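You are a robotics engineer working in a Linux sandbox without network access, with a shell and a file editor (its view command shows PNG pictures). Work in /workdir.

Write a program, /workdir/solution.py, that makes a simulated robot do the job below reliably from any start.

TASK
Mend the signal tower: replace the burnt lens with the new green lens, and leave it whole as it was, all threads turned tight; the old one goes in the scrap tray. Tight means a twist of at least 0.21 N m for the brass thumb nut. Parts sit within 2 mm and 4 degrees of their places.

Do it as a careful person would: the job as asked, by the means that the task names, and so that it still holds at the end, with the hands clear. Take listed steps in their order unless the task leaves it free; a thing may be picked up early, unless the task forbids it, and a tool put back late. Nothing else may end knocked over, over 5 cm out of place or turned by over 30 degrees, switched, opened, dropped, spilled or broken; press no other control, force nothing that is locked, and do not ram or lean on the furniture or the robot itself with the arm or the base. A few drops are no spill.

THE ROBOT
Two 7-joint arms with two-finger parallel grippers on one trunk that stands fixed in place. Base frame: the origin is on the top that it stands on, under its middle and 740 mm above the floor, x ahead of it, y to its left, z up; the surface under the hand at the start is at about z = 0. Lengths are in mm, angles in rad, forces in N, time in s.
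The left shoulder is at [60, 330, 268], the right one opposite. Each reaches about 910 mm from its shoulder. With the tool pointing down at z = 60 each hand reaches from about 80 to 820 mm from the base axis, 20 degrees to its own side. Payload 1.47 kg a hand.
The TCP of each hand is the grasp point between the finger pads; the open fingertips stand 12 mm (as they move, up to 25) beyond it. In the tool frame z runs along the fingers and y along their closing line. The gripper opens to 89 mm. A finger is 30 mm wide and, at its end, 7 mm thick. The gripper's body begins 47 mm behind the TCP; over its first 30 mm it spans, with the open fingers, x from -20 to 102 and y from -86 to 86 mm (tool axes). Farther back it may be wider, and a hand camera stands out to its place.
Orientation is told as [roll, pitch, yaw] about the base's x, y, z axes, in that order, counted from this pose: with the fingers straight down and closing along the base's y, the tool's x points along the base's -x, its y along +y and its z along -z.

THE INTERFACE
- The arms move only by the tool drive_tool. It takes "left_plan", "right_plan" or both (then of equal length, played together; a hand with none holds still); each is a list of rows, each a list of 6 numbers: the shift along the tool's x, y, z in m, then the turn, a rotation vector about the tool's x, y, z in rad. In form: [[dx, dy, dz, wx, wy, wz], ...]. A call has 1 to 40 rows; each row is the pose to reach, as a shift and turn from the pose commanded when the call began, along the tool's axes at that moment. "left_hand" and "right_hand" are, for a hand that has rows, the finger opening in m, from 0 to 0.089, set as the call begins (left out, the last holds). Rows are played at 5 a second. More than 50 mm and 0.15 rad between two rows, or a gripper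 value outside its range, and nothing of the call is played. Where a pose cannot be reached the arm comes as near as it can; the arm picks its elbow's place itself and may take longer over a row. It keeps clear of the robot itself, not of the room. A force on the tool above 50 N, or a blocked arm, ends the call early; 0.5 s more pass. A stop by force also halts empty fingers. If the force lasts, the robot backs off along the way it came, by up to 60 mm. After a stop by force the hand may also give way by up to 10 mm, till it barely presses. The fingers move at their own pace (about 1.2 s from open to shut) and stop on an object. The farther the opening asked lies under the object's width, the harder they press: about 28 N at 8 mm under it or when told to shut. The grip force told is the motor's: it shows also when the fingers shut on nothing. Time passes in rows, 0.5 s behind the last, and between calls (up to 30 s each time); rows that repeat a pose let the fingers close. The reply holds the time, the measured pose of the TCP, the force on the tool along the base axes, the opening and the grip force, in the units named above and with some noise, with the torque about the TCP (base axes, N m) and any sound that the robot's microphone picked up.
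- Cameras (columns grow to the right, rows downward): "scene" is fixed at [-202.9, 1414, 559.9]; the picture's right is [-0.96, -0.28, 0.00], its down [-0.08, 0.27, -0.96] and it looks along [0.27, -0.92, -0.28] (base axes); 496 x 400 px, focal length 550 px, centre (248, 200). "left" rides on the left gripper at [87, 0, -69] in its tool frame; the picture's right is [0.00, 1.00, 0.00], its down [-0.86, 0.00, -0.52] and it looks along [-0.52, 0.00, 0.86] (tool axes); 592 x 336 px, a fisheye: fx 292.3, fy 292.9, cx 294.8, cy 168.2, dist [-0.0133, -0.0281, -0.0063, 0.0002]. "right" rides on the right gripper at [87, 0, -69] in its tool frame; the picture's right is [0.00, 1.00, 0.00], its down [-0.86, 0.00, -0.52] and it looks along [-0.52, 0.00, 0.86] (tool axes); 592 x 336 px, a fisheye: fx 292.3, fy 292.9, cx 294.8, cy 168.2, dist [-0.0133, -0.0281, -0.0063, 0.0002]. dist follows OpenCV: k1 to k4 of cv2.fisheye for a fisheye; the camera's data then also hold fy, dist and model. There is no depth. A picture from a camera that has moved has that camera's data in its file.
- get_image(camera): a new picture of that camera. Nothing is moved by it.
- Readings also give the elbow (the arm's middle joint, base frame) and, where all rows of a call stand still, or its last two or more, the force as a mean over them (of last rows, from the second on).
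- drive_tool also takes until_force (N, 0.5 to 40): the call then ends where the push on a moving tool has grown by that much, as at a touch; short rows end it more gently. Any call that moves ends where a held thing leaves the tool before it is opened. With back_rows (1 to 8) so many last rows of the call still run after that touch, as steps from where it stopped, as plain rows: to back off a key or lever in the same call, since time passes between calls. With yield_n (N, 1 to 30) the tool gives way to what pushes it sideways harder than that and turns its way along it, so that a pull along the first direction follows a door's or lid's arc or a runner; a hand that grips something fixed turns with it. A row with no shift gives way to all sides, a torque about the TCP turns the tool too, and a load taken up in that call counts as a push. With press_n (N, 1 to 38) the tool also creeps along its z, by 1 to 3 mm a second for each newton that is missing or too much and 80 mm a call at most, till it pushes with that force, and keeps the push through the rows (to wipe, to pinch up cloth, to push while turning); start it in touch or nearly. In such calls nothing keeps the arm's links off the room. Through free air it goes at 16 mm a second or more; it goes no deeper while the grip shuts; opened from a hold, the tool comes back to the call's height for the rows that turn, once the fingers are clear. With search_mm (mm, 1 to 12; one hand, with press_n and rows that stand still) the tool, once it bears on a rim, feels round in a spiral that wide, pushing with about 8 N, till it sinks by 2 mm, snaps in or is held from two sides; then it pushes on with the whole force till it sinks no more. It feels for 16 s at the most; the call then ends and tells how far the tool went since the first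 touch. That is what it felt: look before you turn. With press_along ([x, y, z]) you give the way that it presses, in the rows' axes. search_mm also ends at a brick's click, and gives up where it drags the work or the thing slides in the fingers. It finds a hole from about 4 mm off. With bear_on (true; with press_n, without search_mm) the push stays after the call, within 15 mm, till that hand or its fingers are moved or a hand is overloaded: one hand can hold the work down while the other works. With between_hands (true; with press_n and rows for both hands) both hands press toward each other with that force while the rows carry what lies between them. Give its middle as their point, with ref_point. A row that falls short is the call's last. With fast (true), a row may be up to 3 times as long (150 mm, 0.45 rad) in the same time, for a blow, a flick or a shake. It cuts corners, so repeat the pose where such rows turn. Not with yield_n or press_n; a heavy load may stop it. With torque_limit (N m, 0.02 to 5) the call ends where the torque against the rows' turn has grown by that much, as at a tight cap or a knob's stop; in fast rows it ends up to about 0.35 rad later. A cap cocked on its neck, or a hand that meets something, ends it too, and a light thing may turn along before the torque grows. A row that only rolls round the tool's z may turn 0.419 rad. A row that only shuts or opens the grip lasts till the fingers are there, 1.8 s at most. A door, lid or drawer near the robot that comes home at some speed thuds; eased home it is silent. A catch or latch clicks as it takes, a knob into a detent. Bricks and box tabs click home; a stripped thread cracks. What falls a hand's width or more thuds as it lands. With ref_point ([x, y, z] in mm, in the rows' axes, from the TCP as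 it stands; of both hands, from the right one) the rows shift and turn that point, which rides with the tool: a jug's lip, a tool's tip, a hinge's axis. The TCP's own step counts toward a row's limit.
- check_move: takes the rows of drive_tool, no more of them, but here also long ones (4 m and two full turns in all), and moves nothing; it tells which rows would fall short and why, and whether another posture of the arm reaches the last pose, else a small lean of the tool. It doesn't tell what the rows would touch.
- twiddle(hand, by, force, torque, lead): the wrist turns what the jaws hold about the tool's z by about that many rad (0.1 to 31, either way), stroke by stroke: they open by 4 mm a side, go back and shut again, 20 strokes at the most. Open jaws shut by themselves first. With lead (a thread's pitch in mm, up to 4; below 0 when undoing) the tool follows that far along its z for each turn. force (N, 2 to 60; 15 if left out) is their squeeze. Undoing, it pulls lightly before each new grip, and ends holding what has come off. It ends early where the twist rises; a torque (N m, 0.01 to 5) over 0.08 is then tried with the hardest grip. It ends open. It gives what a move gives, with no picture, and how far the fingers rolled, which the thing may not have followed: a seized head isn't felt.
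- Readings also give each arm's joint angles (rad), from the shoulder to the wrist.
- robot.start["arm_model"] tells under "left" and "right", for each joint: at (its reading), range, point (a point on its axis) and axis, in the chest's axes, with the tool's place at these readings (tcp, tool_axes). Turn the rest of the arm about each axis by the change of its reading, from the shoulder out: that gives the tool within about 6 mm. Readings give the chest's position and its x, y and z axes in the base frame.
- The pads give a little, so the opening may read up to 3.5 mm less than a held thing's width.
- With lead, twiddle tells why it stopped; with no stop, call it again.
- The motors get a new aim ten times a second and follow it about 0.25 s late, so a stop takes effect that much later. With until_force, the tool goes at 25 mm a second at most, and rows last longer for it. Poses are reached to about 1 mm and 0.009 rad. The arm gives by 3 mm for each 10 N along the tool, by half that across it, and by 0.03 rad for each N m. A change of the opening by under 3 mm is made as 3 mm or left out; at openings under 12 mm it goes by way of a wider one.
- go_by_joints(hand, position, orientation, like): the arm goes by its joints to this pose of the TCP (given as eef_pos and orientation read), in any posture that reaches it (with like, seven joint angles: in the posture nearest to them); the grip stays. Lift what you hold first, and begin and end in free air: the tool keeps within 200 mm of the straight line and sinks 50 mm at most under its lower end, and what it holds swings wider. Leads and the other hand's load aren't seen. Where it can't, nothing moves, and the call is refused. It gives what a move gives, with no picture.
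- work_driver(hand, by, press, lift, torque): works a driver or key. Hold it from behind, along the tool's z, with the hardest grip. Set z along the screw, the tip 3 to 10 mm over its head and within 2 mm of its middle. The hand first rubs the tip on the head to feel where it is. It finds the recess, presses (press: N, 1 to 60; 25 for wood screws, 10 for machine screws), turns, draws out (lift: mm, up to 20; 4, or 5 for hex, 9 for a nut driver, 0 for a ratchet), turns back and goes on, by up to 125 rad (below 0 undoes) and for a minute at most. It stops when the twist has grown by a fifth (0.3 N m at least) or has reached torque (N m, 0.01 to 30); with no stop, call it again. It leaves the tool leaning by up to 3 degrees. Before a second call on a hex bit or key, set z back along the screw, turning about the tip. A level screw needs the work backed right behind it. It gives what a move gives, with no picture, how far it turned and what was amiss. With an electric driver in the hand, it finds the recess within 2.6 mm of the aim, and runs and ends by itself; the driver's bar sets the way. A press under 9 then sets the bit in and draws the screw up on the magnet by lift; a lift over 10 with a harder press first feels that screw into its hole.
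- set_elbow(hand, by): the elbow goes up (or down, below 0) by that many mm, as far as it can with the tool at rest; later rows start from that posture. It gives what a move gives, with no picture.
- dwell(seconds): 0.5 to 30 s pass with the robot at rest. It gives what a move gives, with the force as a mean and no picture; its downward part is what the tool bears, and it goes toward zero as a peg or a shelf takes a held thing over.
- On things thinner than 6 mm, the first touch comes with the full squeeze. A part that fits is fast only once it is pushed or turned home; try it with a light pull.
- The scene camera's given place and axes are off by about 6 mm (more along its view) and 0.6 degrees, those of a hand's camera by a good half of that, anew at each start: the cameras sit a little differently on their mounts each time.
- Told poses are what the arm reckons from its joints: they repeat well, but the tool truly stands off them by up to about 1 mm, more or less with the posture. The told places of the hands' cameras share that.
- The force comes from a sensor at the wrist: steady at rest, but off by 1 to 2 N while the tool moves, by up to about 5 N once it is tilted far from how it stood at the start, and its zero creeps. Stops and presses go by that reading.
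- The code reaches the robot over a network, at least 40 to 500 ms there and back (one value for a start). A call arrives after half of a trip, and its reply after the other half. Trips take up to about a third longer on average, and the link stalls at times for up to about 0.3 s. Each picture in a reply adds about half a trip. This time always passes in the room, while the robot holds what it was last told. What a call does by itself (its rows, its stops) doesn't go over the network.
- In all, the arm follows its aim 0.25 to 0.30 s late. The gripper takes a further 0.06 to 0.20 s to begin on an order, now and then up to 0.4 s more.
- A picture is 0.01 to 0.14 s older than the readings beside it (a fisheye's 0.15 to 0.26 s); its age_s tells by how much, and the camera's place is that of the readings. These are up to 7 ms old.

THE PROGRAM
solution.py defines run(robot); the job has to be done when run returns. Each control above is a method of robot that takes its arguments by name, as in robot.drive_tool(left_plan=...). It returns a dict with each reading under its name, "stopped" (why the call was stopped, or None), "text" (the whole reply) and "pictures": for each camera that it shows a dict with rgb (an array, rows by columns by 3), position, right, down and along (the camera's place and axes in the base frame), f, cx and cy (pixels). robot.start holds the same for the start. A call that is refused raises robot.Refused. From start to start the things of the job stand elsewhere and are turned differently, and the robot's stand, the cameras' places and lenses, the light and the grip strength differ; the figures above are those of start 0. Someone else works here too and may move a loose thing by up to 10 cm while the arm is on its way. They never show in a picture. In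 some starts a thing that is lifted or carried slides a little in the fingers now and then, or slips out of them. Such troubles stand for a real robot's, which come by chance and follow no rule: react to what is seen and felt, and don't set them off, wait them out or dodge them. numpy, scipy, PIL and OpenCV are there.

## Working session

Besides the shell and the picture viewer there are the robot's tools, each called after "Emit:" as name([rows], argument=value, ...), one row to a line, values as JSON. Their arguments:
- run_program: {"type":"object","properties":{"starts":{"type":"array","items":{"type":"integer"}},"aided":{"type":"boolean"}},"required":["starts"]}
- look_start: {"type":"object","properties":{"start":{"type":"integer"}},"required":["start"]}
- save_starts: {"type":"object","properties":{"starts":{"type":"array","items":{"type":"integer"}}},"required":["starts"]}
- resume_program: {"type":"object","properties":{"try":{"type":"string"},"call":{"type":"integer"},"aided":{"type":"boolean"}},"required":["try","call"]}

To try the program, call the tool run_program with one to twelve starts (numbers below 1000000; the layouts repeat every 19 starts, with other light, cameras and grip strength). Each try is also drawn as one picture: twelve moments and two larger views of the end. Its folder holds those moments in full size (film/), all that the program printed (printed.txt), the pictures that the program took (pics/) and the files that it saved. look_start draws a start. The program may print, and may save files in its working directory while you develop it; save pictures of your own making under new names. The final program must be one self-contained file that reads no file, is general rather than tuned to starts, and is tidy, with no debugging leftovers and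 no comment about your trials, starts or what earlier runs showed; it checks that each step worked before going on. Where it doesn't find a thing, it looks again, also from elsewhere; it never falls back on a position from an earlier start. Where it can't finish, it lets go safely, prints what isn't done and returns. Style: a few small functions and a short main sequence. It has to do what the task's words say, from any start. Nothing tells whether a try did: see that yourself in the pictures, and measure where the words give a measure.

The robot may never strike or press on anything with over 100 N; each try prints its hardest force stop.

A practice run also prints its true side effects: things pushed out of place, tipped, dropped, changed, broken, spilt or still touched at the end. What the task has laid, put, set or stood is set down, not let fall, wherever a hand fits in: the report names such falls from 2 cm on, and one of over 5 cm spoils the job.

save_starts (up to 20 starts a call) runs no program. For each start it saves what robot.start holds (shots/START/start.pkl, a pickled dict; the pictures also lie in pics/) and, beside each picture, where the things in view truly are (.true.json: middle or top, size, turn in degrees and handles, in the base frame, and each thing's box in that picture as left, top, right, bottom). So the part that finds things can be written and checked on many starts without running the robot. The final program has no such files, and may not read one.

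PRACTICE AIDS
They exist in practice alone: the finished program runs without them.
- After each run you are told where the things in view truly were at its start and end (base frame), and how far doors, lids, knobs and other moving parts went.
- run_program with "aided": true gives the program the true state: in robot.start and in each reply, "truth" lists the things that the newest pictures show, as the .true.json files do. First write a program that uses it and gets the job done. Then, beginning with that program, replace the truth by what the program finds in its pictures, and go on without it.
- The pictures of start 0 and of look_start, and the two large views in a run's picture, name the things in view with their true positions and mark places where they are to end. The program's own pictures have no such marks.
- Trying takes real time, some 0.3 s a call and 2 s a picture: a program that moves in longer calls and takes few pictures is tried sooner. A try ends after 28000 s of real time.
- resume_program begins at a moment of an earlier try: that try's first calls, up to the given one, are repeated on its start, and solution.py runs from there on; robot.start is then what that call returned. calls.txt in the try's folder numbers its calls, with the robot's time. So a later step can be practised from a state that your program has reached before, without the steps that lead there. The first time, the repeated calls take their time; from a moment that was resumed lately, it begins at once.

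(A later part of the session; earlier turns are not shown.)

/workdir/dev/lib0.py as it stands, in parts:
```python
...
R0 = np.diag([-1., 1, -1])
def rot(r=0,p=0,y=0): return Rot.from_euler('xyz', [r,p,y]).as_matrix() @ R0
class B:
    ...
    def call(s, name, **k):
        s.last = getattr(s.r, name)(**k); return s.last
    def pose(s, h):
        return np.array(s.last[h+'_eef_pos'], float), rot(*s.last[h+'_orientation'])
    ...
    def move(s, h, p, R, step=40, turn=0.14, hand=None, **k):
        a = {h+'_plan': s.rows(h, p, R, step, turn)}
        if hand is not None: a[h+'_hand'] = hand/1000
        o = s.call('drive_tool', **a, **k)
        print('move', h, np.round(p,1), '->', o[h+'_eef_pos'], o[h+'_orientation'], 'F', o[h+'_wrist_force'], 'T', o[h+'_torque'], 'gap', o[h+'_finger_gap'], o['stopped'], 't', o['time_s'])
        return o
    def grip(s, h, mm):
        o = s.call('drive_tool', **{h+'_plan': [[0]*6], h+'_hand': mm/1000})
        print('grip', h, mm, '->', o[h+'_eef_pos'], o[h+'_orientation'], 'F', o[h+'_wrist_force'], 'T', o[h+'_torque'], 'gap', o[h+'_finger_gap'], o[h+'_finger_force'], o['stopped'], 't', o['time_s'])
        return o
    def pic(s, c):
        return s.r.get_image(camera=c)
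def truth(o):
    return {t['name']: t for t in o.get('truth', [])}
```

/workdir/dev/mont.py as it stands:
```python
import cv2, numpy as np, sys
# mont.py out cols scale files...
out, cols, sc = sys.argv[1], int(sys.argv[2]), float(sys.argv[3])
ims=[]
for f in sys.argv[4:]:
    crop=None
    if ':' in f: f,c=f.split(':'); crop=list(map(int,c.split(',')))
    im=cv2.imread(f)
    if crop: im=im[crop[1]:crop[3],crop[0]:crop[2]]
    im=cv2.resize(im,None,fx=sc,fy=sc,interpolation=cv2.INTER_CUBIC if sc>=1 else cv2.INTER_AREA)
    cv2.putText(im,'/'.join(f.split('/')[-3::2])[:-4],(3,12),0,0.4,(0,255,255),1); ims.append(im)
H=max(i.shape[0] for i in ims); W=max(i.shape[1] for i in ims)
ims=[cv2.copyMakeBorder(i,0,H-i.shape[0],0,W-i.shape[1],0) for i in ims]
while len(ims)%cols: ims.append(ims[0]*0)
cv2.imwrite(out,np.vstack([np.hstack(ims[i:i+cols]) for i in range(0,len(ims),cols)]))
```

```bash
cd /workdir; head -48 runs/004_start3/printed.txt | cut -c1-250; ls runs/004_start3/pics | grep png; P=runs/004_start3/pics; python3 dev/mont.py view/a.png 2 1.3 $(ls $P/0*_{right,left}.png | sort | tail -n 10)
```

```text
[185.   0.]
move left [330 330 400] -> [330.7, 329.7, 400.6] [0.0, 0.0, 0.0] F [0.0, 0.0, 0.2] T [0.01, -0.01, 0.0] gap 88.8 None t 3.5
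move left [330 200 330] -> [330.2, 213.8, 337.4] [0.003, 0.002, -1.951] F [0.2, 0.2, 0.2] T [-0.03, 0.03, 0.01] gap 88.8 None t 7.5
time_s: 7.5
left_eef_pos: [330.2, 213.8, 337.4]
left_orientation: [0.003, 0.002, -1.951]
left_wrist_force: [0.2, 0.2, 0.2]
left_torque: [-0.03, 0.03, 0.01]
left_finger_gap: 88.8
left_finger_force: 0.3
left_joint angles: [2.866, -1.792, -0.337, 2.054, -0.949, 2.735, -3.058]
left_elbow: [349.8, 394.0, 251.8]
left hand out of reach, approached as far as the arm can: row 15 (row 15: the arm would meet the robot's body; short by 7.0 mm and 0.105 rad)
right_eef_pos: [433.8, -330.4, 372.0]
right_orientation: [0.0, 0.0, 0.0]
right_wrist_force: [0.1, -0.1, -0.2]
right_torque: [0.02, 0.02, -0.01]
right_finger_gap: 88.8
right_finger_force: 0.2
right_joint angles: [1.344, -0.716, -0.883, 1.934, -0.536, 1.693, -2.613]
right_elbow: [62.1, -502.2, 510.9]
left joints allow a turn about the tool's z of: [0.0, -6.283]
the left forearm leant on something, up to 12 N
chest position: [0.0, 0.0, 268.1]
chest axes: [[1.0, -0.0001, 0.0], [0.0001, 1.0, 0.0], [0.0, 0.0, 1.0]]
head pan, tilt: [-0.311, 1.194]
move left [310 190 270] -> [326.8, 213.2, 334.9] [0.009, -0.075, -1.977] F [0.4, 0.1, 0.1] T [-0.01, 0.06, 0.0] gap 88.8 stopped in row 3 (left hand): the arm was blocked (forearm on something outside); the commanded pose is now the measured one t 8.
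time_s: 8.8
left_eef_pos: [326.8, 213.2, 334.9]
left_orientation: [0.009, -0.075, -1.977]
left_wrist_force: [0.4, 0.1, 0.1]
left_torque: [-0.01, 0.06, 0.0]
left_finger_gap: 88.8
left_finger_force: 0.0
left_joint angles: [2.894, -1.848, -0.276, 2.075, -0.946, 2.726, -3.061]
left_elbow: [350.0, 389.0, 237.0]
left hand out of reach, approached as far as the arm can: row 3 (row 3: joint 2, 7 at its end (1 is at the shoulder); short by 15.0 mm and 0.14 rad)
right_eef_pos: [433.8, -330.3, 372.0]
right_orientation: [0.0, 0.0, 0.0]
right_wrist_force: [0.1, -0.1, -0.1]
right_torque: [0.01, 0.0, 0.0]
right_finger_gap: 88.8
right_finger_force: 0.1
right_joint angles: [1.344, -0.716, -0.883, 1.934, -0.536, 1.693, -2.613]
right_elbow: [62.1, -502.2, 510.9]
left joints allow a turn about the tool's z of: [0.0, -6.283]
the left forearm leant on something, up to 47 N
chest position: [0.0, 0.0, 268.1]
000_left.png
000_right.png
000_scene.png
005_left.png
009_right.png
010_left.png
012_right.png
013_left.png
016_right.png
017_left.png
019_right.png
020_left.png
023_right.png
024_left.png
```

View /workdir/view/a.png

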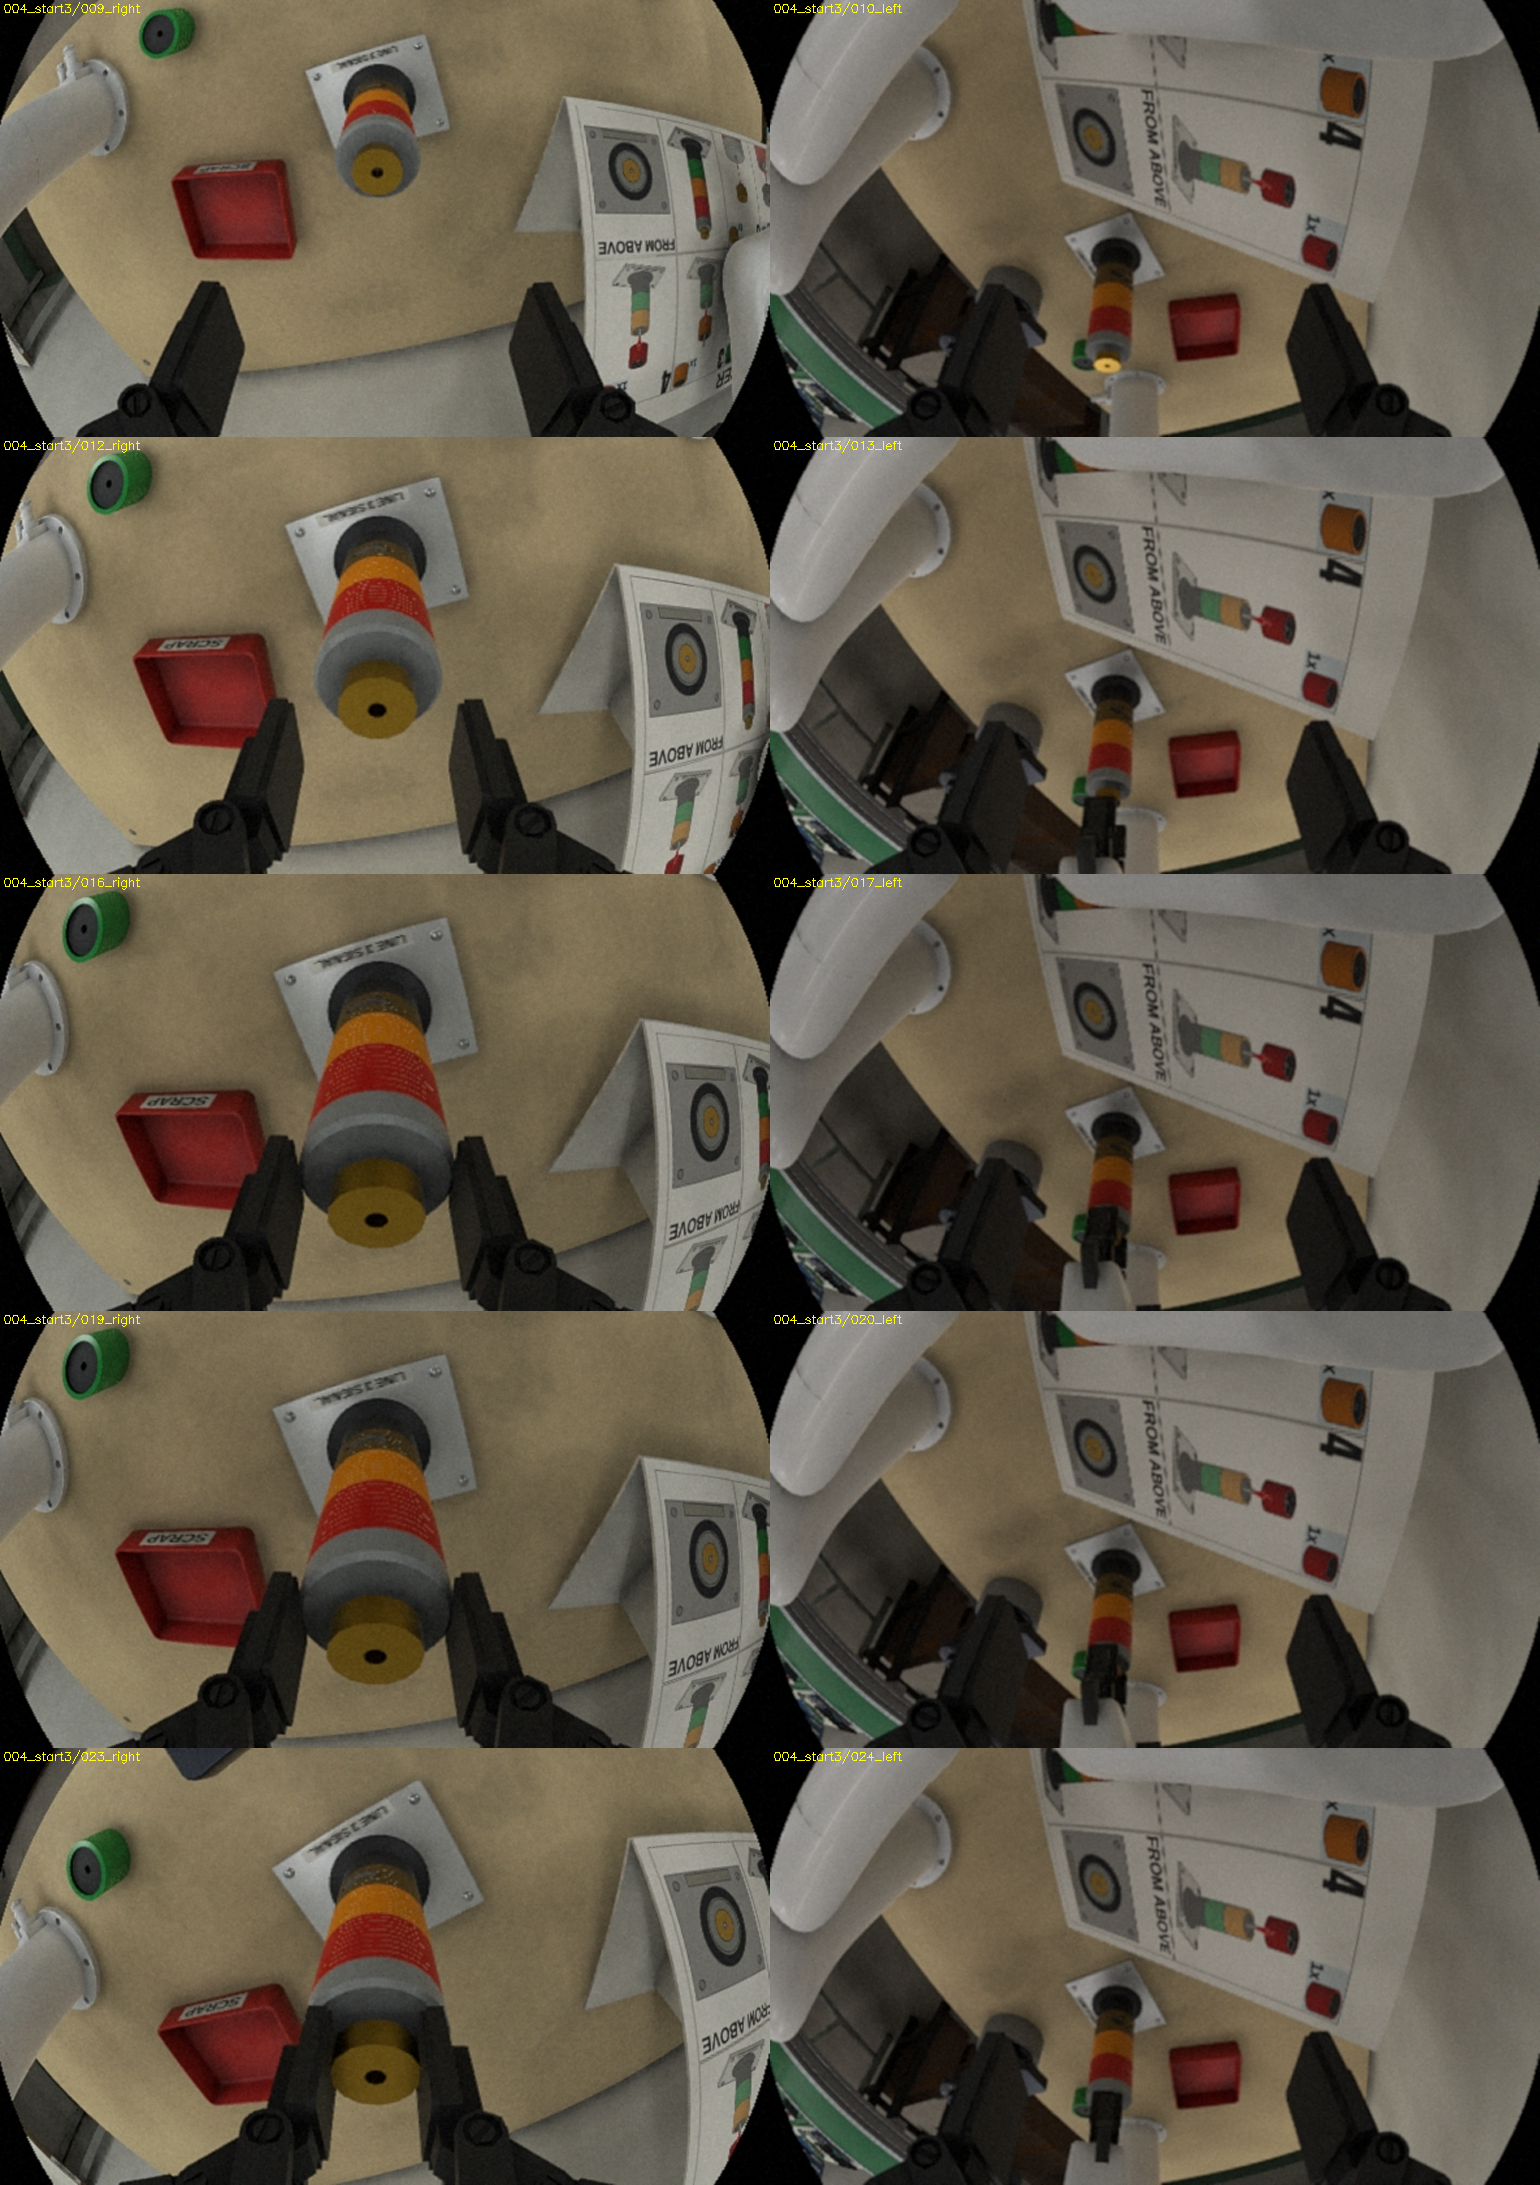

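```bash
cd /workdir; cat >> dev/lib0.py <<'EOF'
def Ry(a): return Rot.from_rotvec([0,a,0]).as_matrix()
def wrap(a): return (a+np.pi)%(2*np.pi)-np.pi
BASE={'left':np.array([60.,330]),'right':np.array([60.,-330])}
def jump(b,h,p,yaw,tilt=0):
    R=rot(y=yaw)@Ry(tilt)
    w=np.array(p,float)-247*R[:,2]
    d=w[:2]-BASE[h]; az=np.arctan2(d[1],d[0]); s=1 if h=='right' else -1
    like=[s*az,0,0,1.7,0,1.4,s*wrap(az-yaw-np.pi)]
    try:
        o=b.call('go_by_joints',hand=h,position=list(map(float,p)),orientation=list(map(float,Rot.from_matrix(R@R0).as_euler('xyz'))),like=list(map(float,like)))
    except b.r.Refused as e:
        print('REFUSED',h,p,yaw,tilt,e); return None
    print('jump',h,np.round(p,1),yaw,tilt,'->',o[h+'_eef_pos'],o[h+'_orientation'],'q',o[h+'_joint angles'],'elbow',o[h+'_elbow'],o['stopped'],'t',o['time_s'])
    extra(o)
    return o
def extra(o):
    for l in o['text'].split('\n'):
        if not l.startswith(('time_s','left_','right_','chest','head pan')) and 'joints allow' not in l: print('     |',l)
EOF
sed -i "s/^        return o$/        extra(o)\n        return o/" dev/lib0.py
cat dev/lib0.py > solution.py; cat >> solution.py <<'EOF'
def run(robot):
    b = B(robot)
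    T = np.array(truth(robot.start)['brass thumb nut']['centre'])[:2]
    print(rot()@Ry(0.5))
    jump(b,'left',[380,480,480],0.0-1.0)
    jump(b,'right',[350,-50,300],-0.4)
    b.move('right',[350,-50,300],rot(y=0),hand=50)
    for t in (0.9,-0.9):
        R=rot(y=-1.57)@Ry(t)
        if R[1,2]<0: jump(b,'left',[385,170,400],-1.57,t)
    b.pic('left')
    b.move('right',[350,-50,300],rot(y=-1.57),hand=65)
    b.pic('left')
    jump(b,'left',[300,650,480],-0.6)
    jump(b,'right',[*T,300],2.36); b.pic('right'); b.pic('scene')
    b.move('right',[*T,215],rot(y=2.36),hand=40)
    b.move('right',[*T,193],rot(y=2.36),step=10)
    b.pic('right')
    b.grip('right', 0)
    b.pic('right')
    for i in range(3):
        o = b.call('twiddle', hand='right', by=-31, force=30, lead=-1.0); print(o['text'])
        b.pic('right')
        if 'off' in o['text'].split('stopped:')[-1]: break
EOF
```

```text
(no output)
```

Emit:
run_program(starts=[3], aided=true)

```text
start 3: the program ran to its end; ended at 214 s after 22 calls; force stops 1, the hardest at 50 N; side effects: st nut is still touched; picture: runs/005_start3/film.png
truly, at the start (base frame, mm): green lens middle [37.0, -175.0, 20.0], turned 98.0 degrees; orange lens middle [185.0, 0.0, 96.0], turned -90.0 degrees; red lens middle [185.0, 0.0, 132.0], turned -90.0 degrees; grey tower cover middle [185.0, 0.0, 157.0], turned -90.0 degrees; brass thumb nut middle [185.0, 0.0, 173.0], turned -90.0 degrees; burnt lens middle [185.0, 0.0, 60.0], turned -90.0 degrees; scrap tray top [251.0, -191.0, 4.0], turned -106.0 degrees; scrap tray middle [251.0, -191.0, 18.0], turned -106.0 degrees
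truly, at the end (base frame, mm): green lens middle [37.0, -175.0, 20.0], turned 98.0 degrees; orange lens middle [185.0, 0.0, 96.0], turned -90.0 degrees; red lens middle [185.0, 0.0, 132.0], turned -90.0 degrees; grey tower cover middle [185.0, 0.0, 157.0], turned -90.0 degrees; brass thumb nut middle [185.0, 0.0, 185.0], turned 43.0 degrees; burnt lens middle [185.0, 0.0, 60.0], turned -90.0 degrees; scrap tray top [251.0, -191.0, 4.0], turned -106.0 degrees; scrap tray middle [251.0, -191.0, 18.0], turned -106.0 degrees; leaflet middle [335.0, 352.0, 133.0], turned -108.0 degrees
force: [-0.04, 0.05, 0.32]
left_torque: [0.01, -0.02, -0.01]
left_finger_gap: 88.8
left_finger_force: 0.0
left_joint angles: [-0.867, -0.14, -0.052, 1.454, -0.007, 1.824, 1.618]
left_elbow: [65.0, 340.1, 564.9]
right_eef_pos: [184.8, 0.2, 195.1]
right_orientation: [-0.014, 0.009, 1.483]
right_wrist_force: [0.0, 0.2, 0.1]
right_mean force: [0.09, 0.1, 0.11]
right_torque: [-0.04, -0.01, 0.0]
right_finger_gap: 41.6
right_finger_force: 0.1
right_joint angles: [2.086, -0.513, -0.792, 2.473, -0.422, 1.089, -3.058]
right_elbow: [146.9, -409.1, 541.0]
chest position: [0.0, 0.0, 268.1]
chest axes: [[1.0, 0.0, 0.0], [0.0, 1.0, 0.0], [0.0, 0.0, 1.0]]
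head pan, tilt: [-0.311, 1.194]
stops so far: 1, the hardest at 50 N
fingers rolled: -17.977
strokes: 6
time_s: 165.5
left_eef_pos: [299.5, 649.9, 480.0]
left_orientation: [0.002, 0.0, -0.602]
left_wrist_force: [0.1, 0.0, -0.1]
left_mean force: [0.18, 0.05, -0.05]
left_torque: [-0.01, 0.01, 0.0]
left_finger_gap: 88.8
left_finger_force: 0.1
left_joint angles: [-0.867, -0.14, -0.052, 1.454, -0.007, 1.824, 1.618]
left_elbow: [65.0, 340.1, 564.9]
right_eef_pos: [185.0, 0.7, 197.1]
right_orientation: [-0.011, 0.012, 1.663]
right_wrist_force: [0.1, 0.1, 0.1]
right_mean force: [0.14, 0.05, 0.02]
right_torque: [-0.01, 0.01, 0.0]
right_finger_gap: 41.2
right_finger_force: 0.0
right_joint angles: [2.349, -0.688, -0.991, 2.445, -0.62, 1.204, -3.068]
right_elbow: [205.9, -416.0, 513.0]
chest position: [0.0, 0.0, 268.1]
chest axes: [[1.0, 0.0, 0.0], [0.0, 1.0, 0.0], [0.0, 0.0, 1.0]]
head pan, tilt: [-0.311, 1.194]
stops so far: 1, the hardest at 50 N
fingers rolled: -12.741
strokes: 5
time_s: 213.6
left_eef_pos: [299.4, 650.0, 479.9]
left_orientation: [0.002, 0.0, -0.602]
left_wrist_force: [0.2, 0.2, 0.3]
left_torque: [-0.03, 0.03, 0.0]
left_finger_gap: 88.8
left_finger_force: 0.0
left_joint angles: [-0.867, -0.14, -0.052, 1.454, -0.007, 1.824, 1.618]
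left_elbow: [65.0, 340.1, 564.9]
right_eef_pos: [185.0, 0.4, 203.3]
right_orientation: [-0.011, 0.012, 1.66]
right_wrist_force: [-0.2, -0.4, -0.6]
right_torque: [0.06, -0.05, 0.0]
right_finger_gap: 27.2
right_finger_force: 28.6
right_joint angles: [2.424, -0.775, -1.025, 2.426, -0.686, 1.279, -3.002]
right_elbow: [228.9, -418.0, 496.1]
chest position: [0.0, 0.0, 268.1]
chest axes: [[1.0, 0.0, 0.0], [0.0, 1.0, 0.0], [0.0, 0.0, 1.0]]
head pan, tilt: [-0.311, 1.194]
stops so far: 1, the hardest at 50 N
fingers rolled: -9.425
strokes: 4
stopped: it has come off its thread and is still held
```

```bash
cd /workdir; R=$(ls -d runs/* | tail -1); grep -v '^left_\|^chest\|^head' $R/printed.txt | cut -c1-260; ls $R/pics | grep png
```

```text
[[-0.87758256  0.         -0.47942554]
 [ 0.          1.          0.        ]
 [ 0.47942554  0.         -0.87758256]]
jump left [380 480 480] -1.0 0 -> [481.6, 76.7, 397.3] [-0.009, -0.042, 0.885] q [0.518, 0.066, 0.045, 1.482, -0.044, 1.581, -1.693] elbow [121.0, 293.2, 557.1] stopped (left hand): the force on the tool passed its limit at 50 N (the readings are from after th
     | stops so far: 1, the hardest at 50 N
     | stopped (left hand): the force on the tool passed its limit at 50 N (the readings are from after the stop); the commanded pose is now the measured one
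jump right [350 -50 300] -0.4 0 -> [350.2, -50.0, 299.8] [0.001, -0.004, -0.398] q [0.953, -0.262, -0.162, 2.103, -0.047, 1.293, -1.936] elbow [52.1, -356.2, 563.8] None t 5.1
     | stops so far: 1, the hardest at 50 N
move right [350 -50 300] -> [350.4, -50.8, 299.9] [0.0, 0.005, -0.002] F [0.2, -0.2, -0.1] T [0.03, 0.04, 0.0] gap 50.0 None t 6.6
     | stops so far: 1, the hardest at 50 N
jump left [385 170 400] -1.57 -0.9 -> [385.2, 169.6, 400.3] [-0.003, -0.901, -1.569] q [0.534, -0.6, -0.445, 2.295, 0.668, 1.314, 1.564] elbow [-37.0, 414.0, 537.2] None t 11.3
     | stops so far: 1, the hardest at 50 N
move right [350 -50 300] -> [349.8, -50.2, 300.2] [-0.002, 0.002, -1.574] F [-0.7, -0.4, 0.1] T [0.05, -0.11, 0.0] gap 64.8 None t 15.4
     | stops so far: 1, the hardest at 50 N
jump left [300 650 480] -0.6 0 -> [299.4, 650.0, 480.0] [0.002, -0.002, -0.6] q [-0.869, -0.138, -0.052, 1.454, -0.005, 1.824, 1.618] elbow [65.0, 340.1, 564.9] None t 18.8
     | stops so far: 1, the hardest at 50 N
jump right [185.   0. 300.] 2.36 0 -> [185.5, -0.1, 300.0] [0.0, 0.0, 2.365] q [1.148, -0.429, 0.049, 2.248, 0.021, 1.321, 1.965] elbow [27.0, -397.1, 556.2] None t 23.8
     | stops so far: 1, the hardest at 50 N
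move right [185.   0. 215.] -> [184.8, 0.3, 215.7] [0.0, 0.002, 2.356] F [-0.1, -0.1, 0.2] T [0.01, -0.04, -0.01] gap 40.0 None t 26.7
     | stops so far: 1, the hardest at 50 N
move right [185.   0. 193.] -> [184.5, -0.1, 191.8] [0.0, 0.002, 2.356] F [0.3, 0.0, 0.3] T [0.0, 0.03, 0.0] gap 40.0 None t 28.2
     | stops so far: 1, the hardest at 50 N
grip right 0 -> [184.9, 0.3, 192.3] [-0.002, 0.0, 2.356] F [1.7, 1.6, 0.3] T [0.02, 0.0, -0.01] gap 27.6 27.7 None t 30.5
     | stops so far: 1, the hardest at 50 N
time_s: 101.2
right_eef_pos: [184.8, 0.2, 195.1]
right_orientation: [-0.014, 0.009, 1.483]
right_wrist_force: [0.0, 0.2, 0.1]
right_mean force: [0.09, 0.1, 0.11]
right_torque: [-0.04, -0.01, 0.0]
right_finger_gap: 41.6
right_finger_force: 0.1
right_joint angles: [2.086, -0.513, -0.792, 2.473, -0.422, 1.089, -3.058]
right_elbow: [146.9, -409.1, 541.0]
stops so far: 1, the hardest at 50 N
fingers rolled: -17.977
strokes: 6
time_s: 165.5
right_eef_pos: [185.0, 0.7, 197.1]
right_orientation: [-0.011, 0.012, 1.663]
right_wrist_force: [0.1, 0.1, 0.1]
right_mean force: [0.14, 0.05, 0.02]
right_torque: [-0.01, 0.01, 0.0]
right_finger_gap: 41.2
right_finger_force: 0.0
right_joint angles: [2.349, -0.688, -0.991, 2.445, -0.62, 1.204, -3.068]
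right_elbow: [205.9, -416.0, 513.0]
stops so far: 1, the hardest at 50 N
fingers rolled: -12.741
strokes: 5
time_s: 213.6
right_eef_pos: [185.0, 0.4, 203.3]
right_orientation: [-0.011, 0.012, 1.66]
right_wrist_force: [-0.2, -0.4, -0.6]
right_torque: [0.06, -0.05, 0.0]
right_finger_gap: 27.2
right_finger_force: 28.6
right_joint angles: [2.424, -0.775, -1.025, 2.426, -0.686, 1.279, -3.002]
right_elbow: [228.9, -418.0, 496.1]
stops so far: 1, the hardest at 50 N
fingers rolled: -9.425
strokes: 4
stopped: it has come off its thread and is still held
000_left.png
000_right.png
000_scene.png
007_left.png
009_left.png
013_right.png
015_scene.png
018_right.png
021_right.png
024_right.png
027_right.png
030_right.png
```

```bash
cd /workdir; P=runs/005_start3/pics; python3 dev/mont.py view/a.png 2 1.4 $P/007_left.png $P/009_left.png $P/018_right.png $P/021_right.png $P/027_right.png $P/030_right.png; cat $P/007_left.json
```

```text
{"position": [386.6, 279.3, 376.0], "right": [1.0, -0.0029, -0.0019], "down": [0.0015, -0.1263, 0.992], "along": [-0.0032, -0.992, -0.1263], "f": 292.3, "cx": 294.8, "cy": 168.2, "fy": 292.9, "dist": [-0.0133, -0.0281, -0.0063, 0.0002], "model": "fisheye", "age_s": 0.199}
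```

View /workdir/view/a.png

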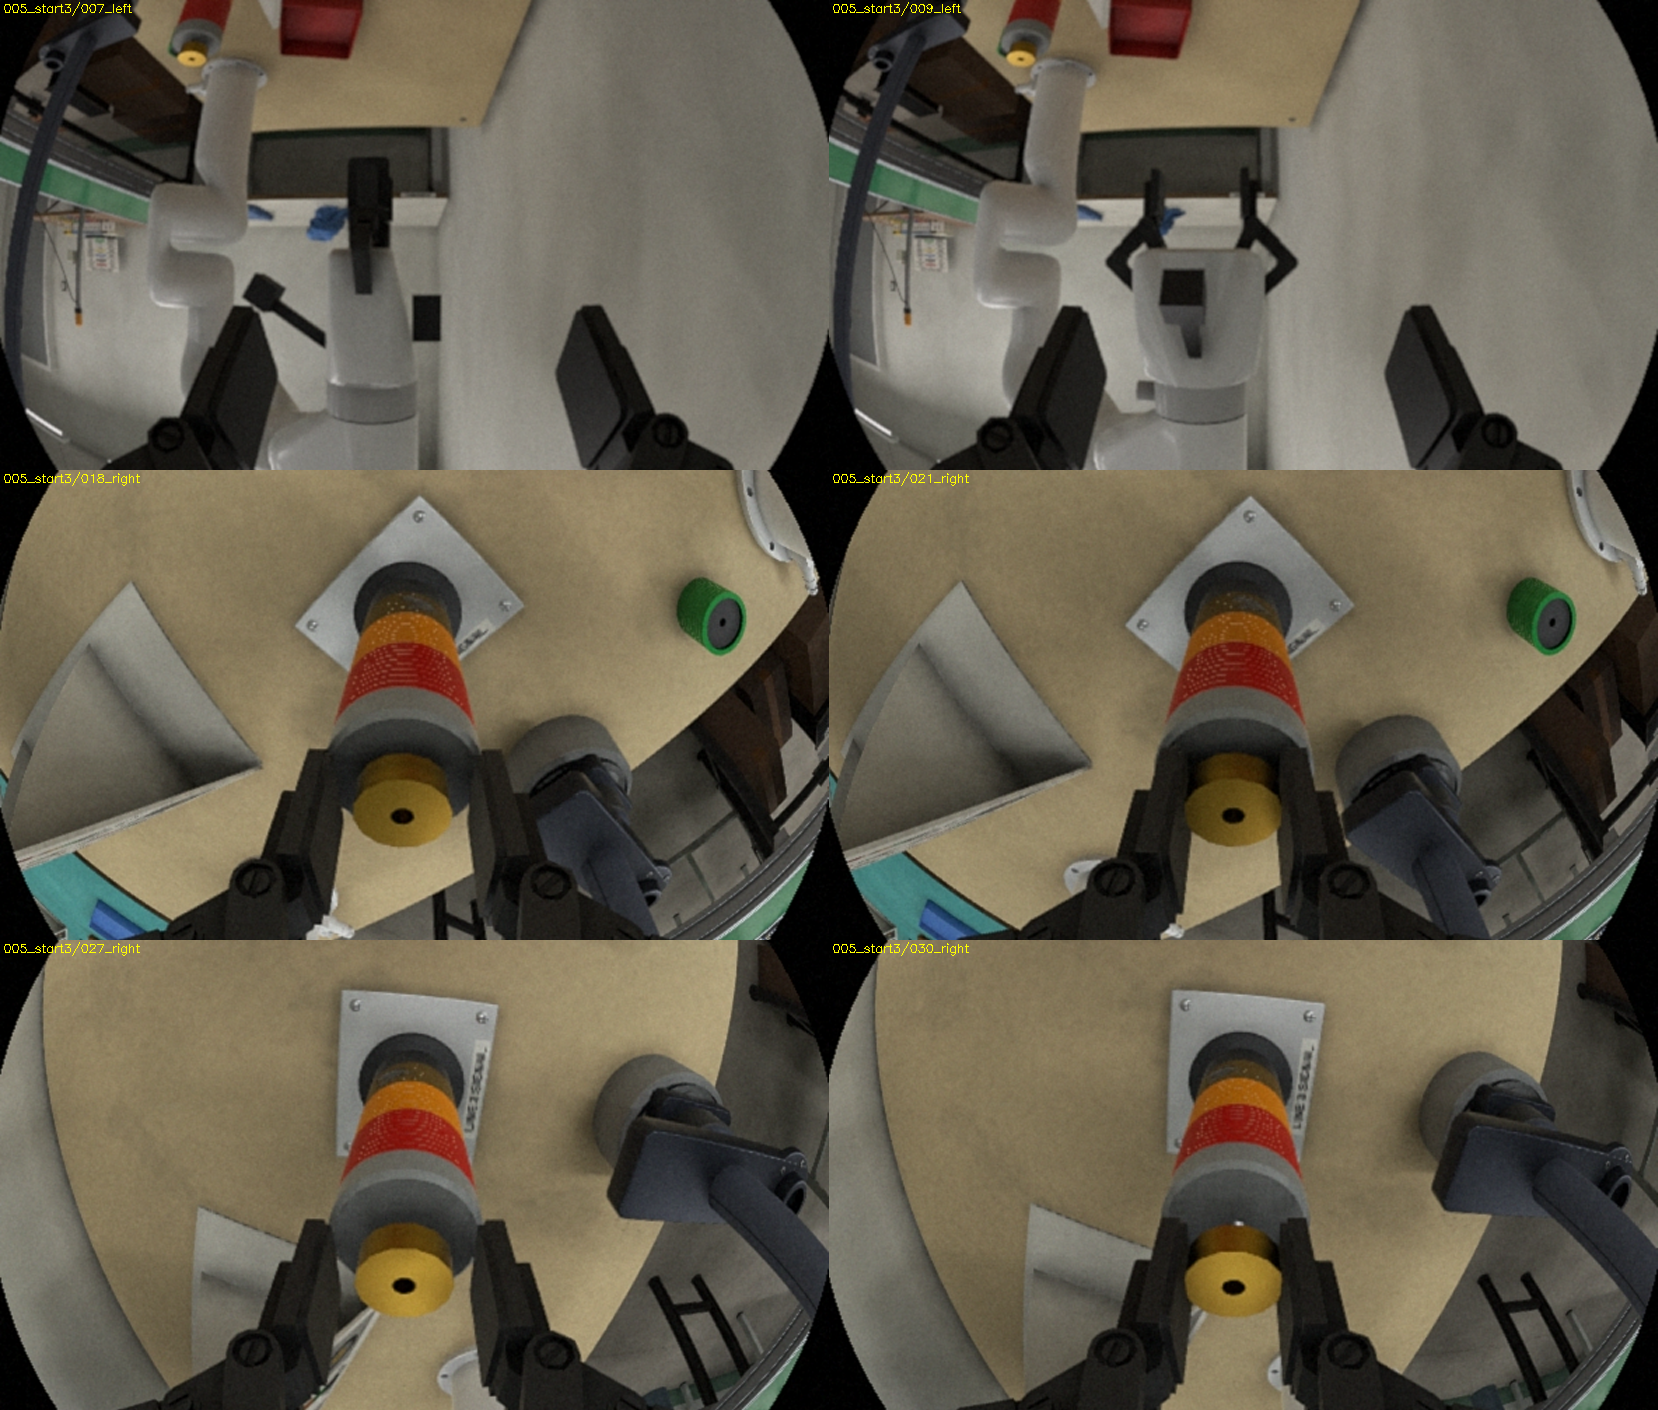

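```bash
cd /workdir; tail -3 runs/005_start3/calls.txt; sed -i "s/'head pan'))/'head pan','stops so far'))/" dev/lib0.py; cat dev/lib0.py > solution.py; cat >> solution.py <<'EOF'
TILT=0.52
def tcp(p,R):   # p: where the fingertip edge crosses the part's axis
    return np.array(p,float)-22.6*R[:,2]+7*R[:,0]
def run(robot):
    b = B(robot)
    T = np.array([185.,0]); h='right'
    p,R=b.pose(h)
    b.move(h,p+[0,0,40],R,step=10); b.pic(h)
    jump(b,h,[400,-250,240],-1.57)
    b.move(h,[400,-250,60],rot(y=-1.57)); b.pic(h)
    b.move(h,[400,-250,15],rot(y=-1.57),step=3,until_force=4)
    b.grip(h,45)
    b.move(h,[400,-250,240],rot(y=-1.57))
    spots=[(400,-170),(400,-90),(400,-10),(251,-191)]
    for (name,z0,zg),S in zip([('cover',148,5.5),('red',112,8),('orange',76,8),('burnt',40,8)],spots):
        print('=====',name)
        R=rot(y=-0.8)@Ry(TILT)
        jump(b,h,tcp([*T,240],R),-0.8,TILT); b.move(h,tcp([*T,200],R),R,hand=66); b.pic(h)
        b.move(h,tcp([*T,z0+zg],R),R,step=10,until_force=8); b.move(h,tcp([*T,z0+zg],R),R); b.pic(h)
        b.grip(h,0); b.pic(h)
        for z in (z0+zg+10,165,200):
            b.move(h,tcp([*T,z],R),R,step=8,until_force=15)
        b.pic(h)
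        b.move(h,tcp([*T,230],R),R,step=20)
        y=-1.57 if name!='burnt' else -0.3
        R=rot(y=y)@Ry(TILT)
        jump(b,h,tcp([*S,230],R),y,TILT)
        b.move(h,tcp([*S,30],R),R); b.pic(h)
        b.move(h,tcp([*S,0],R),R,step=3,until_force=4)
        b.grip(h,66)
        b.move(h,tcp([*S,70],R),R); b.pic(h)
        b.move(h,tcp([*S,230],R),R)
    b.pic('scene')
EOF
```

```text
20 166.0 s get_image
21 213.6 s twiddle
22 214.0 s get_image
```

Emit:
resume_program(try="005_start3", call=22, aided=true)

```text
start 3: the program crashed; ended at 286 s after 46 calls; force stops 5, the hardest at 72 N; side effects: none; picture: runs/006_start3/film.png
truly, at the start (base frame, mm): green lens middle [37.0, -175.0, 20.0], turned 98.0 degrees; orange lens middle [185.0, 0.0, 96.0], turned -90.0 degrees; red lens middle [185.0, 0.0, 132.0], turned -90.0 degrees; grey tower cover middle [185.0, 0.0, 157.0], turned -90.0 degrees; brass thumb nut middle [185.0, 0.0, 173.0], turned -90.0 degrees; burnt lens middle [185.0, 0.0, 60.0], turned -90.0 degrees; scrap tray top [251.0, -191.0, 4.0], turned -106.0 degrees; scrap tray middle [251.0, -191.0, 18.0], turned -106.0 degrees
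truly, at the end (base frame, mm): green lens middle [37.0, -175.0, 20.0], turned 98.0 degrees; orange lens middle [185.0, 0.0, 96.0], turned -90.0 degrees; red lens middle [399.0, -170.0, 20.0], turned -135.0 degrees; grey tower cover middle [399.0, -170.0, 45.0], turned -135.0 degrees; brass thumb nut middle [401.0, -249.0, 8.0], turned -142.0 degrees; burnt lens middle [185.0, 0.0, 60.0], turned -90.0 degrees; scrap tray top [251.0, -191.0, 4.0], turned -106.0 degrees; scrap tray middle [251.0, -191.0, 18.0], turned -106.0 degrees; leaflet middle [335.0, 352.0, 133.0], turned -108.0 degrees
pose now lies on the row's line, as far along as the tool got t 279.6
     | stopped in row 2 (right hand): the force on the tool changed by as much as was asked; the commanded pose now lies on the row's line, as far along as the tool got
move right [188.6  -3.7 253.1] -> [188.6, -3.6, 144.1] [0.005, 0.508, -0.803] F [-0.4, -2.4, 0.4] T [-0.01, 0.09, 0.05] gap 6.0 stopped in row 3 (right hand): the force on the tool passed its limit at 50 N (the readings are from after the stop); the commanded pose is now the measured one t 281.6
     | stopped in row 3 (right hand): the force on the tool passed its limit at 50 N (the readings are from after the stop); the commanded pose is now the measured one
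jump right [400.  -95.2 253.1] -1.57 0.52 -> [189.3, -4.7, 144.3] [-0.01, 0.506, -0.858] q [0.508, -0.365, 0.435, 2.684, 0.878, 0.901, -1.965] elbow [-3.0, -340.2, 559.0] stopped (right hand): the force on the tool passed its limit at 56 N (the readings are from after the stop); the commanded pose is now the measured one t 283.0
     | stopped (right hand): the force on the tool passed its limit at 56 N (the readings are from after the stop); the commanded pose is now the measured one
move right [400.  -95.2  53.1] -> [193.5, -9.7, 141.2] [-0.011, 0.512, -0.888] F [0.3, -6.1, 1.0] T [0.17, 0.05, 0.07] gap 6.0 stopped in row 2 (right hand): the force on the tool passed its limit at 72 N (the readings are from after the stop); the commanded pose is now the measured one t 284.3
     | stopped in row 2 (right hand): the force on the tool passed its limit at 72 N (the readings are from after the stop); the commanded pose is now the measured one
Traceback (most recent call last):
  File "solution.py", line 79, in run
    b.move(h,tcp([*S,0],R),R,step=3,until_force=4)
    ~~~~~~^^^^^^^^^^^^^^^^^^^^^^^^^^^^^^^^^^^^^^^^
  File "solution.py", line 20, in move
    o = s.call('drive_tool', **a, **k)
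  File "solution.py", line 9, in call
    s.last = getattr(s.r, name)(**k); return s.last
             ~~~~~~~~~~~~~~~~~~^^^^^
Refused: the rows must be a list of 1 to 40 entries
```

```bash
cd /workdir; R=$(ls -d runs/* | tail -1); echo $R; grep -v '^left_\|^chest\|^head' $R/printed.txt | cut -c1-200; ls $R/pics | grep png | tr '\n' ' '
```

```text
runs/006_start3
move right [1.848e+02 2.000e-01 2.434e+02] -> [185.0, 0.4, 243.5] [-0.011, 0.012, 1.66] F [0.0, -0.3, -0.8] T [0.05, -0.01, 0.0] gap 27.2 None t 216.1
jump right [ 400 -250  240] -1.57 0 -> [399.7, -250.2, 240.3] [0.002, 0.002, -1.571] q [0.909, -0.515, -0.588, 2.405, -0.297, 1.19, -1.073] elbow [18.1, -432.0, 545.1] None t 220.0
move right [ 400 -250   60] -> [399.7, -250.7, 59.6] [-0.002, 0.0, -1.57] F [-0.1, -0.2, -0.7] T [0.02, -0.04, 0.01] gap 27.2 None t 222.0
move right [ 400 -250   15] -> [400.6, -249.9, 26.0] [-0.002, -0.002, -1.569] F [-0.1, -0.1, 0.1] T [0.02, -0.04, 0.01] gap 27.2 stopped in row 13 (right hand): the force on the tool changed by as muc
     | stopped in row 13 (right hand): the force on the tool changed by as much as was asked; the commanded pose now lies on the row's line, as far along as the tool got
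grip right 45 -> [400.6, -249.9, 26.0] [-0.002, -0.002, -1.569] F [-0.2, -0.1, 0.1] T [0.02, -0.05, 0.01] gap 45.2 0.1 None t 227.7
move right [ 400 -250  240] -> [399.1, -249.5, 240.0] [0.002, 0.002, -1.569] F [-0.3, 0.1, 0.0] T [0.02, -0.07, 0.0] gap 45.2 None t 229.9
===== cover
jump right [188.6  -3.7 263.1] -0.8 0.52 -> [188.2, -3.3, 262.8] [-0.002, 0.515, -0.798] q [0.459, -0.548, 0.358, 2.477, 0.735, 1.281, -1.831] elbow [-47.2, -363.1, 544.1] None t 232.3
move right [188.6  -3.7 223.1] -> [188.5, -4.0, 223.4] [0.005, 0.527, -0.801] F [-0.2, -0.4, 0.3] T [0.05, -0.05, -0.02] gap 66.4 None t 233.9
move right [188.6  -3.7 176.6] -> [188.8, -3.5, 176.3] [-0.002, 0.517, -0.804] F [0.1, -0.3, 0.4] T [0.03, -0.02, -0.01] gap 66.4 None t 237.4
move right [188.6  -3.7 176.6] -> [188.9, -4.0, 177.3] [0.0, 0.515, -0.796] F [0.1, -0.5, 0.2] T [0.05, -0.02, -0.02] gap 66.4 None t 238.6
grip right 0 -> [188.9, -3.9, 177.3] [-0.004, 0.518, -0.796] F [-0.1, -0.5, 0.4] T [0.03, 0.01, -0.02] gap 48.4 27.1 None t 241.5
move right [188.6  -3.7 186.6] -> [188.5, -4.0, 186.1] [0.006, 0.522, -0.801] F [0.0, -0.4, -0.5] T [0.04, -0.03, -0.02] gap 48.4 None t 243.4
move right [188.6  -3.7 188.1] -> [189.0, -3.1, 188.0] [-0.007, 0.516, -0.798] F [0.2, -1.3, -0.1] T [0.01, -0.02, -0.01] gap 48.4 None t 244.5
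move right [188.6  -3.7 223.1] -> [188.1, -4.0, 223.6] [0.002, 0.522, -0.803] F [0.1, -0.4, -0.7] T [0.05, -0.03, -0.02] gap 48.4 None t 246.9
move right [188.6  -3.7 253.1] -> [188.5, -4.0, 252.8] [0.002, 0.522, -0.803] F [0.1, -0.3, -0.5] T [0.03, -0.01, 0.0] gap 48.4 None t 248.9
jump right [ 400.  -175.2  253.1] -1.57 0.52 -> [399.7, -174.7, 253.1] [0.002, 0.522, -1.571] q [-0.194, -0.447, 0.297, 2.45, 0.71, 1.178, -1.792] elbow [-16.9, -299.1, 553.9] None t 251.6
move right [ 400.  -175.2   53.1] -> [399.5, -175.6, 62.7] [-0.007, 0.522, -1.571] F [-0.9, -1.7, 1.3] T [0.08, 0.01, 0.0] gap 48.4 stopped in row 6 (right hand): the force on the tool passed its limi
     | stopped in row 6 (right hand): the force on the tool passed its limit at 50 N (the readings are from after the stop); the commanded pose is now the measured one
move right [ 400.  -175.2   23.1] -> [399.7, -175.5, 62.7] [-0.007, 0.522, -1.571] F [-0.3, -1.3, 0.5] T [0.07, 0.02, 0.01] gap 48.4 stopped in row 2 (right hand): the force on the tool changed by as 
     | stopped in row 2 (right hand): the force on the tool changed by as much as was asked; the commanded pose now lies on the row's line, as far along as the tool got
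grip right 66 -> [400.7, -176.1, 62.7] [-0.007, 0.522, -1.571] F [-0.1, -0.7, 0.1] T [0.09, -0.03, -0.01] gap 65.6 0.1 None t 258.3
move right [ 400.  -175.2   93.1] -> [399.3, -175.2, 93.5] [0.003, 0.52, -1.566] F [0.0, -0.4, 0.2] T [0.04, -0.02, 0.0] gap 65.6 None t 259.6
move right [ 400.  -175.2  253.1] -> [399.8, -175.5, 252.5] [0.003, 0.519, -1.573] F [-0.2, -0.7, -0.2] T [0.12, -0.04, 0.0] gap 65.6 None t 262.0
===== red
jump right [188.6  -3.7 263.1] -0.8 0.52 -> [189.1, -3.8, 262.9] [-0.002, 0.517, -0.803] q [0.456, -0.548, 0.36, 2.477, 0.738, 1.281, -1.831] elbow [-48.1, -362.2, 543.9] None t 264.6
move right [188.6  -3.7 223.1] -> [188.9, -3.6, 223.8] [-0.005, 0.524, -0.803] F [0.2, -0.8, 0.4] T [0.08, -0.03, -0.03] gap 65.6 None t 265.7
move right [188.6  -3.7 143.1] -> [188.5, -3.5, 142.7] [0.007, 0.52, -0.795] F [-0.2, -0.6, 0.4] T [0.05, -0.05, -0.03] gap 65.6 None t 270.4
move right [188.6  -3.7 143.1] -> [188.7, -3.5, 143.0] [0.007, 0.52, -0.795] F [-0.2, -0.6, 0.3] T [0.06, -0.05, -0.03] gap 65.6 None t 271.6
grip right 0 -> [188.7, -3.7, 143.2] [0.003, 0.515, -0.797] F [-2.3, -2.6, 0.4] T [0.02, -0.06, 0.0] gap 6.0 23.8 stopped in row 1 (right hand): the held thing left the tool; the commanded pose is now
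     | stopped in row 1 (right hand): the held thing left the tool; the commanded pose is now the measured one
move right [188.6  -3.7 153.1] -> [188.6, -3.7, 143.2] [0.005, 0.515, -0.797] F [-3.1, -3.1, 2.9] T [-0.03, -0.03, -0.01] gap 6.0 stopped in row 2 (right hand): the force on the tool changed by as muc
     | stopped in row 2 (right hand): the force on the tool changed by as much as was asked; the commanded pose now lies on the row's line, as far along as the tool got
move right [188.6  -3.7 188.1] -> [188.6, -3.6, 143.2] [0.004, 0.513, -0.798] F [-3.7, -4.7, 1.7] T [-0.1, -0.03, -0.03] gap 6.0 stopped in row 2 (right hand): the force on the tool changed by as much
     | stopped in row 2 (right hand): the force on the tool changed by as much as was asked; the commanded pose now lies on the row's line, as far along as the tool got
move right [188.6  -3.7 223.1] -> [188.6, -3.6, 143.2] [0.005, 0.515, -0.798] F [-4.2, -5.6, 1.0] T [-0.09, -0.03, -0.02] gap 6.0 stopped in row 2 (right hand): the force on the tool changed by as muc
     | stopped in row 2 (right hand): the force on the tool changed by as much as was asked; the commanded pose now lies on the row's line, as far along as the tool got
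move right [188.6  -3.7 253.1] -> [188.6, -3.6, 144.1] [0.005, 0.508, -0.803] F [-0.4, -2.4, 0.4] T [-0.01, 0.09, 0.05] gap 6.0 stopped in row 3 (right hand): the force on the tool passed its limit at
     | stopped in row 3 (right hand): the force on the tool passed its limit at 50 N (the readings are from after the stop); the commanded pose is now the measured one
jump right [400.  -95.2 253.1] -1.57 0.52 -> [189.3, -4.7, 144.3] [-0.01, 0.506, -0.858] q [0.508, -0.365, 0.435, 2.684, 0.878, 0.901, -1.965] elbow [-3.0, -340.2, 559.0] stopped (right hand): the for
     | stopped (right hand): the force on the tool passed its limit at 56 N (the readings are from after the stop); the commanded pose is now the measured one
move right [400.  -95.2  53.1] -> [193.5, -9.7, 141.2] [-0.011, 0.512, -0.888] F [0.3, -6.1, 1.0] T [0.17, 0.05, 0.07] gap 6.0 stopped in row 2 (right hand): the force on the tool passed its limit at 
     | stopped in row 2 (right hand): the force on the tool passed its limit at 72 N (the readings are from after the stop); the commanded pose is now the measured one
Traceback (most recent call last):
  File "solution.py", line 79, in run
    b.move(h,tcp([*S,0],R),R,step=3,until_force=4)
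    ~~~~~~^^^^^^^^^^^^^^^^^^^^^^^^^^^^^^^^^^^^^^^^
  File "solution.py", line 20, in move
    o = s.call('drive_tool', **a, **k)
  File "solution.py", line 9, in call
    s.last = getattr(s.r, name)(**k); return s.last
             ~~~~~~~~~~~~~~~~~~^^^^^
Refused: the rows must be a list of 1 to 40 entries
031_right.png 033_right.png 036_right.png 043_right.png 047_right.png 049_right.png 053_right.png 058_right.png 062_right.png 067_right.png 070_right.png 072_right.png 076_right.png 081_right.png 
```

```bash
cd /workdir; P=runs/006_start3/pics; python3 dev/mont.py view/a.png 3 1.8 $P/033_right.png:150,0,450,336 $P/043_right.png:150,0,450,336 $P/049_right.png:150,0,450,336 $P/053_right.png:150,0,450,336 $P/067_right.png:150,0,450,336 $P/070_right.png:150,0,450,336
```

```text
(no output)
```

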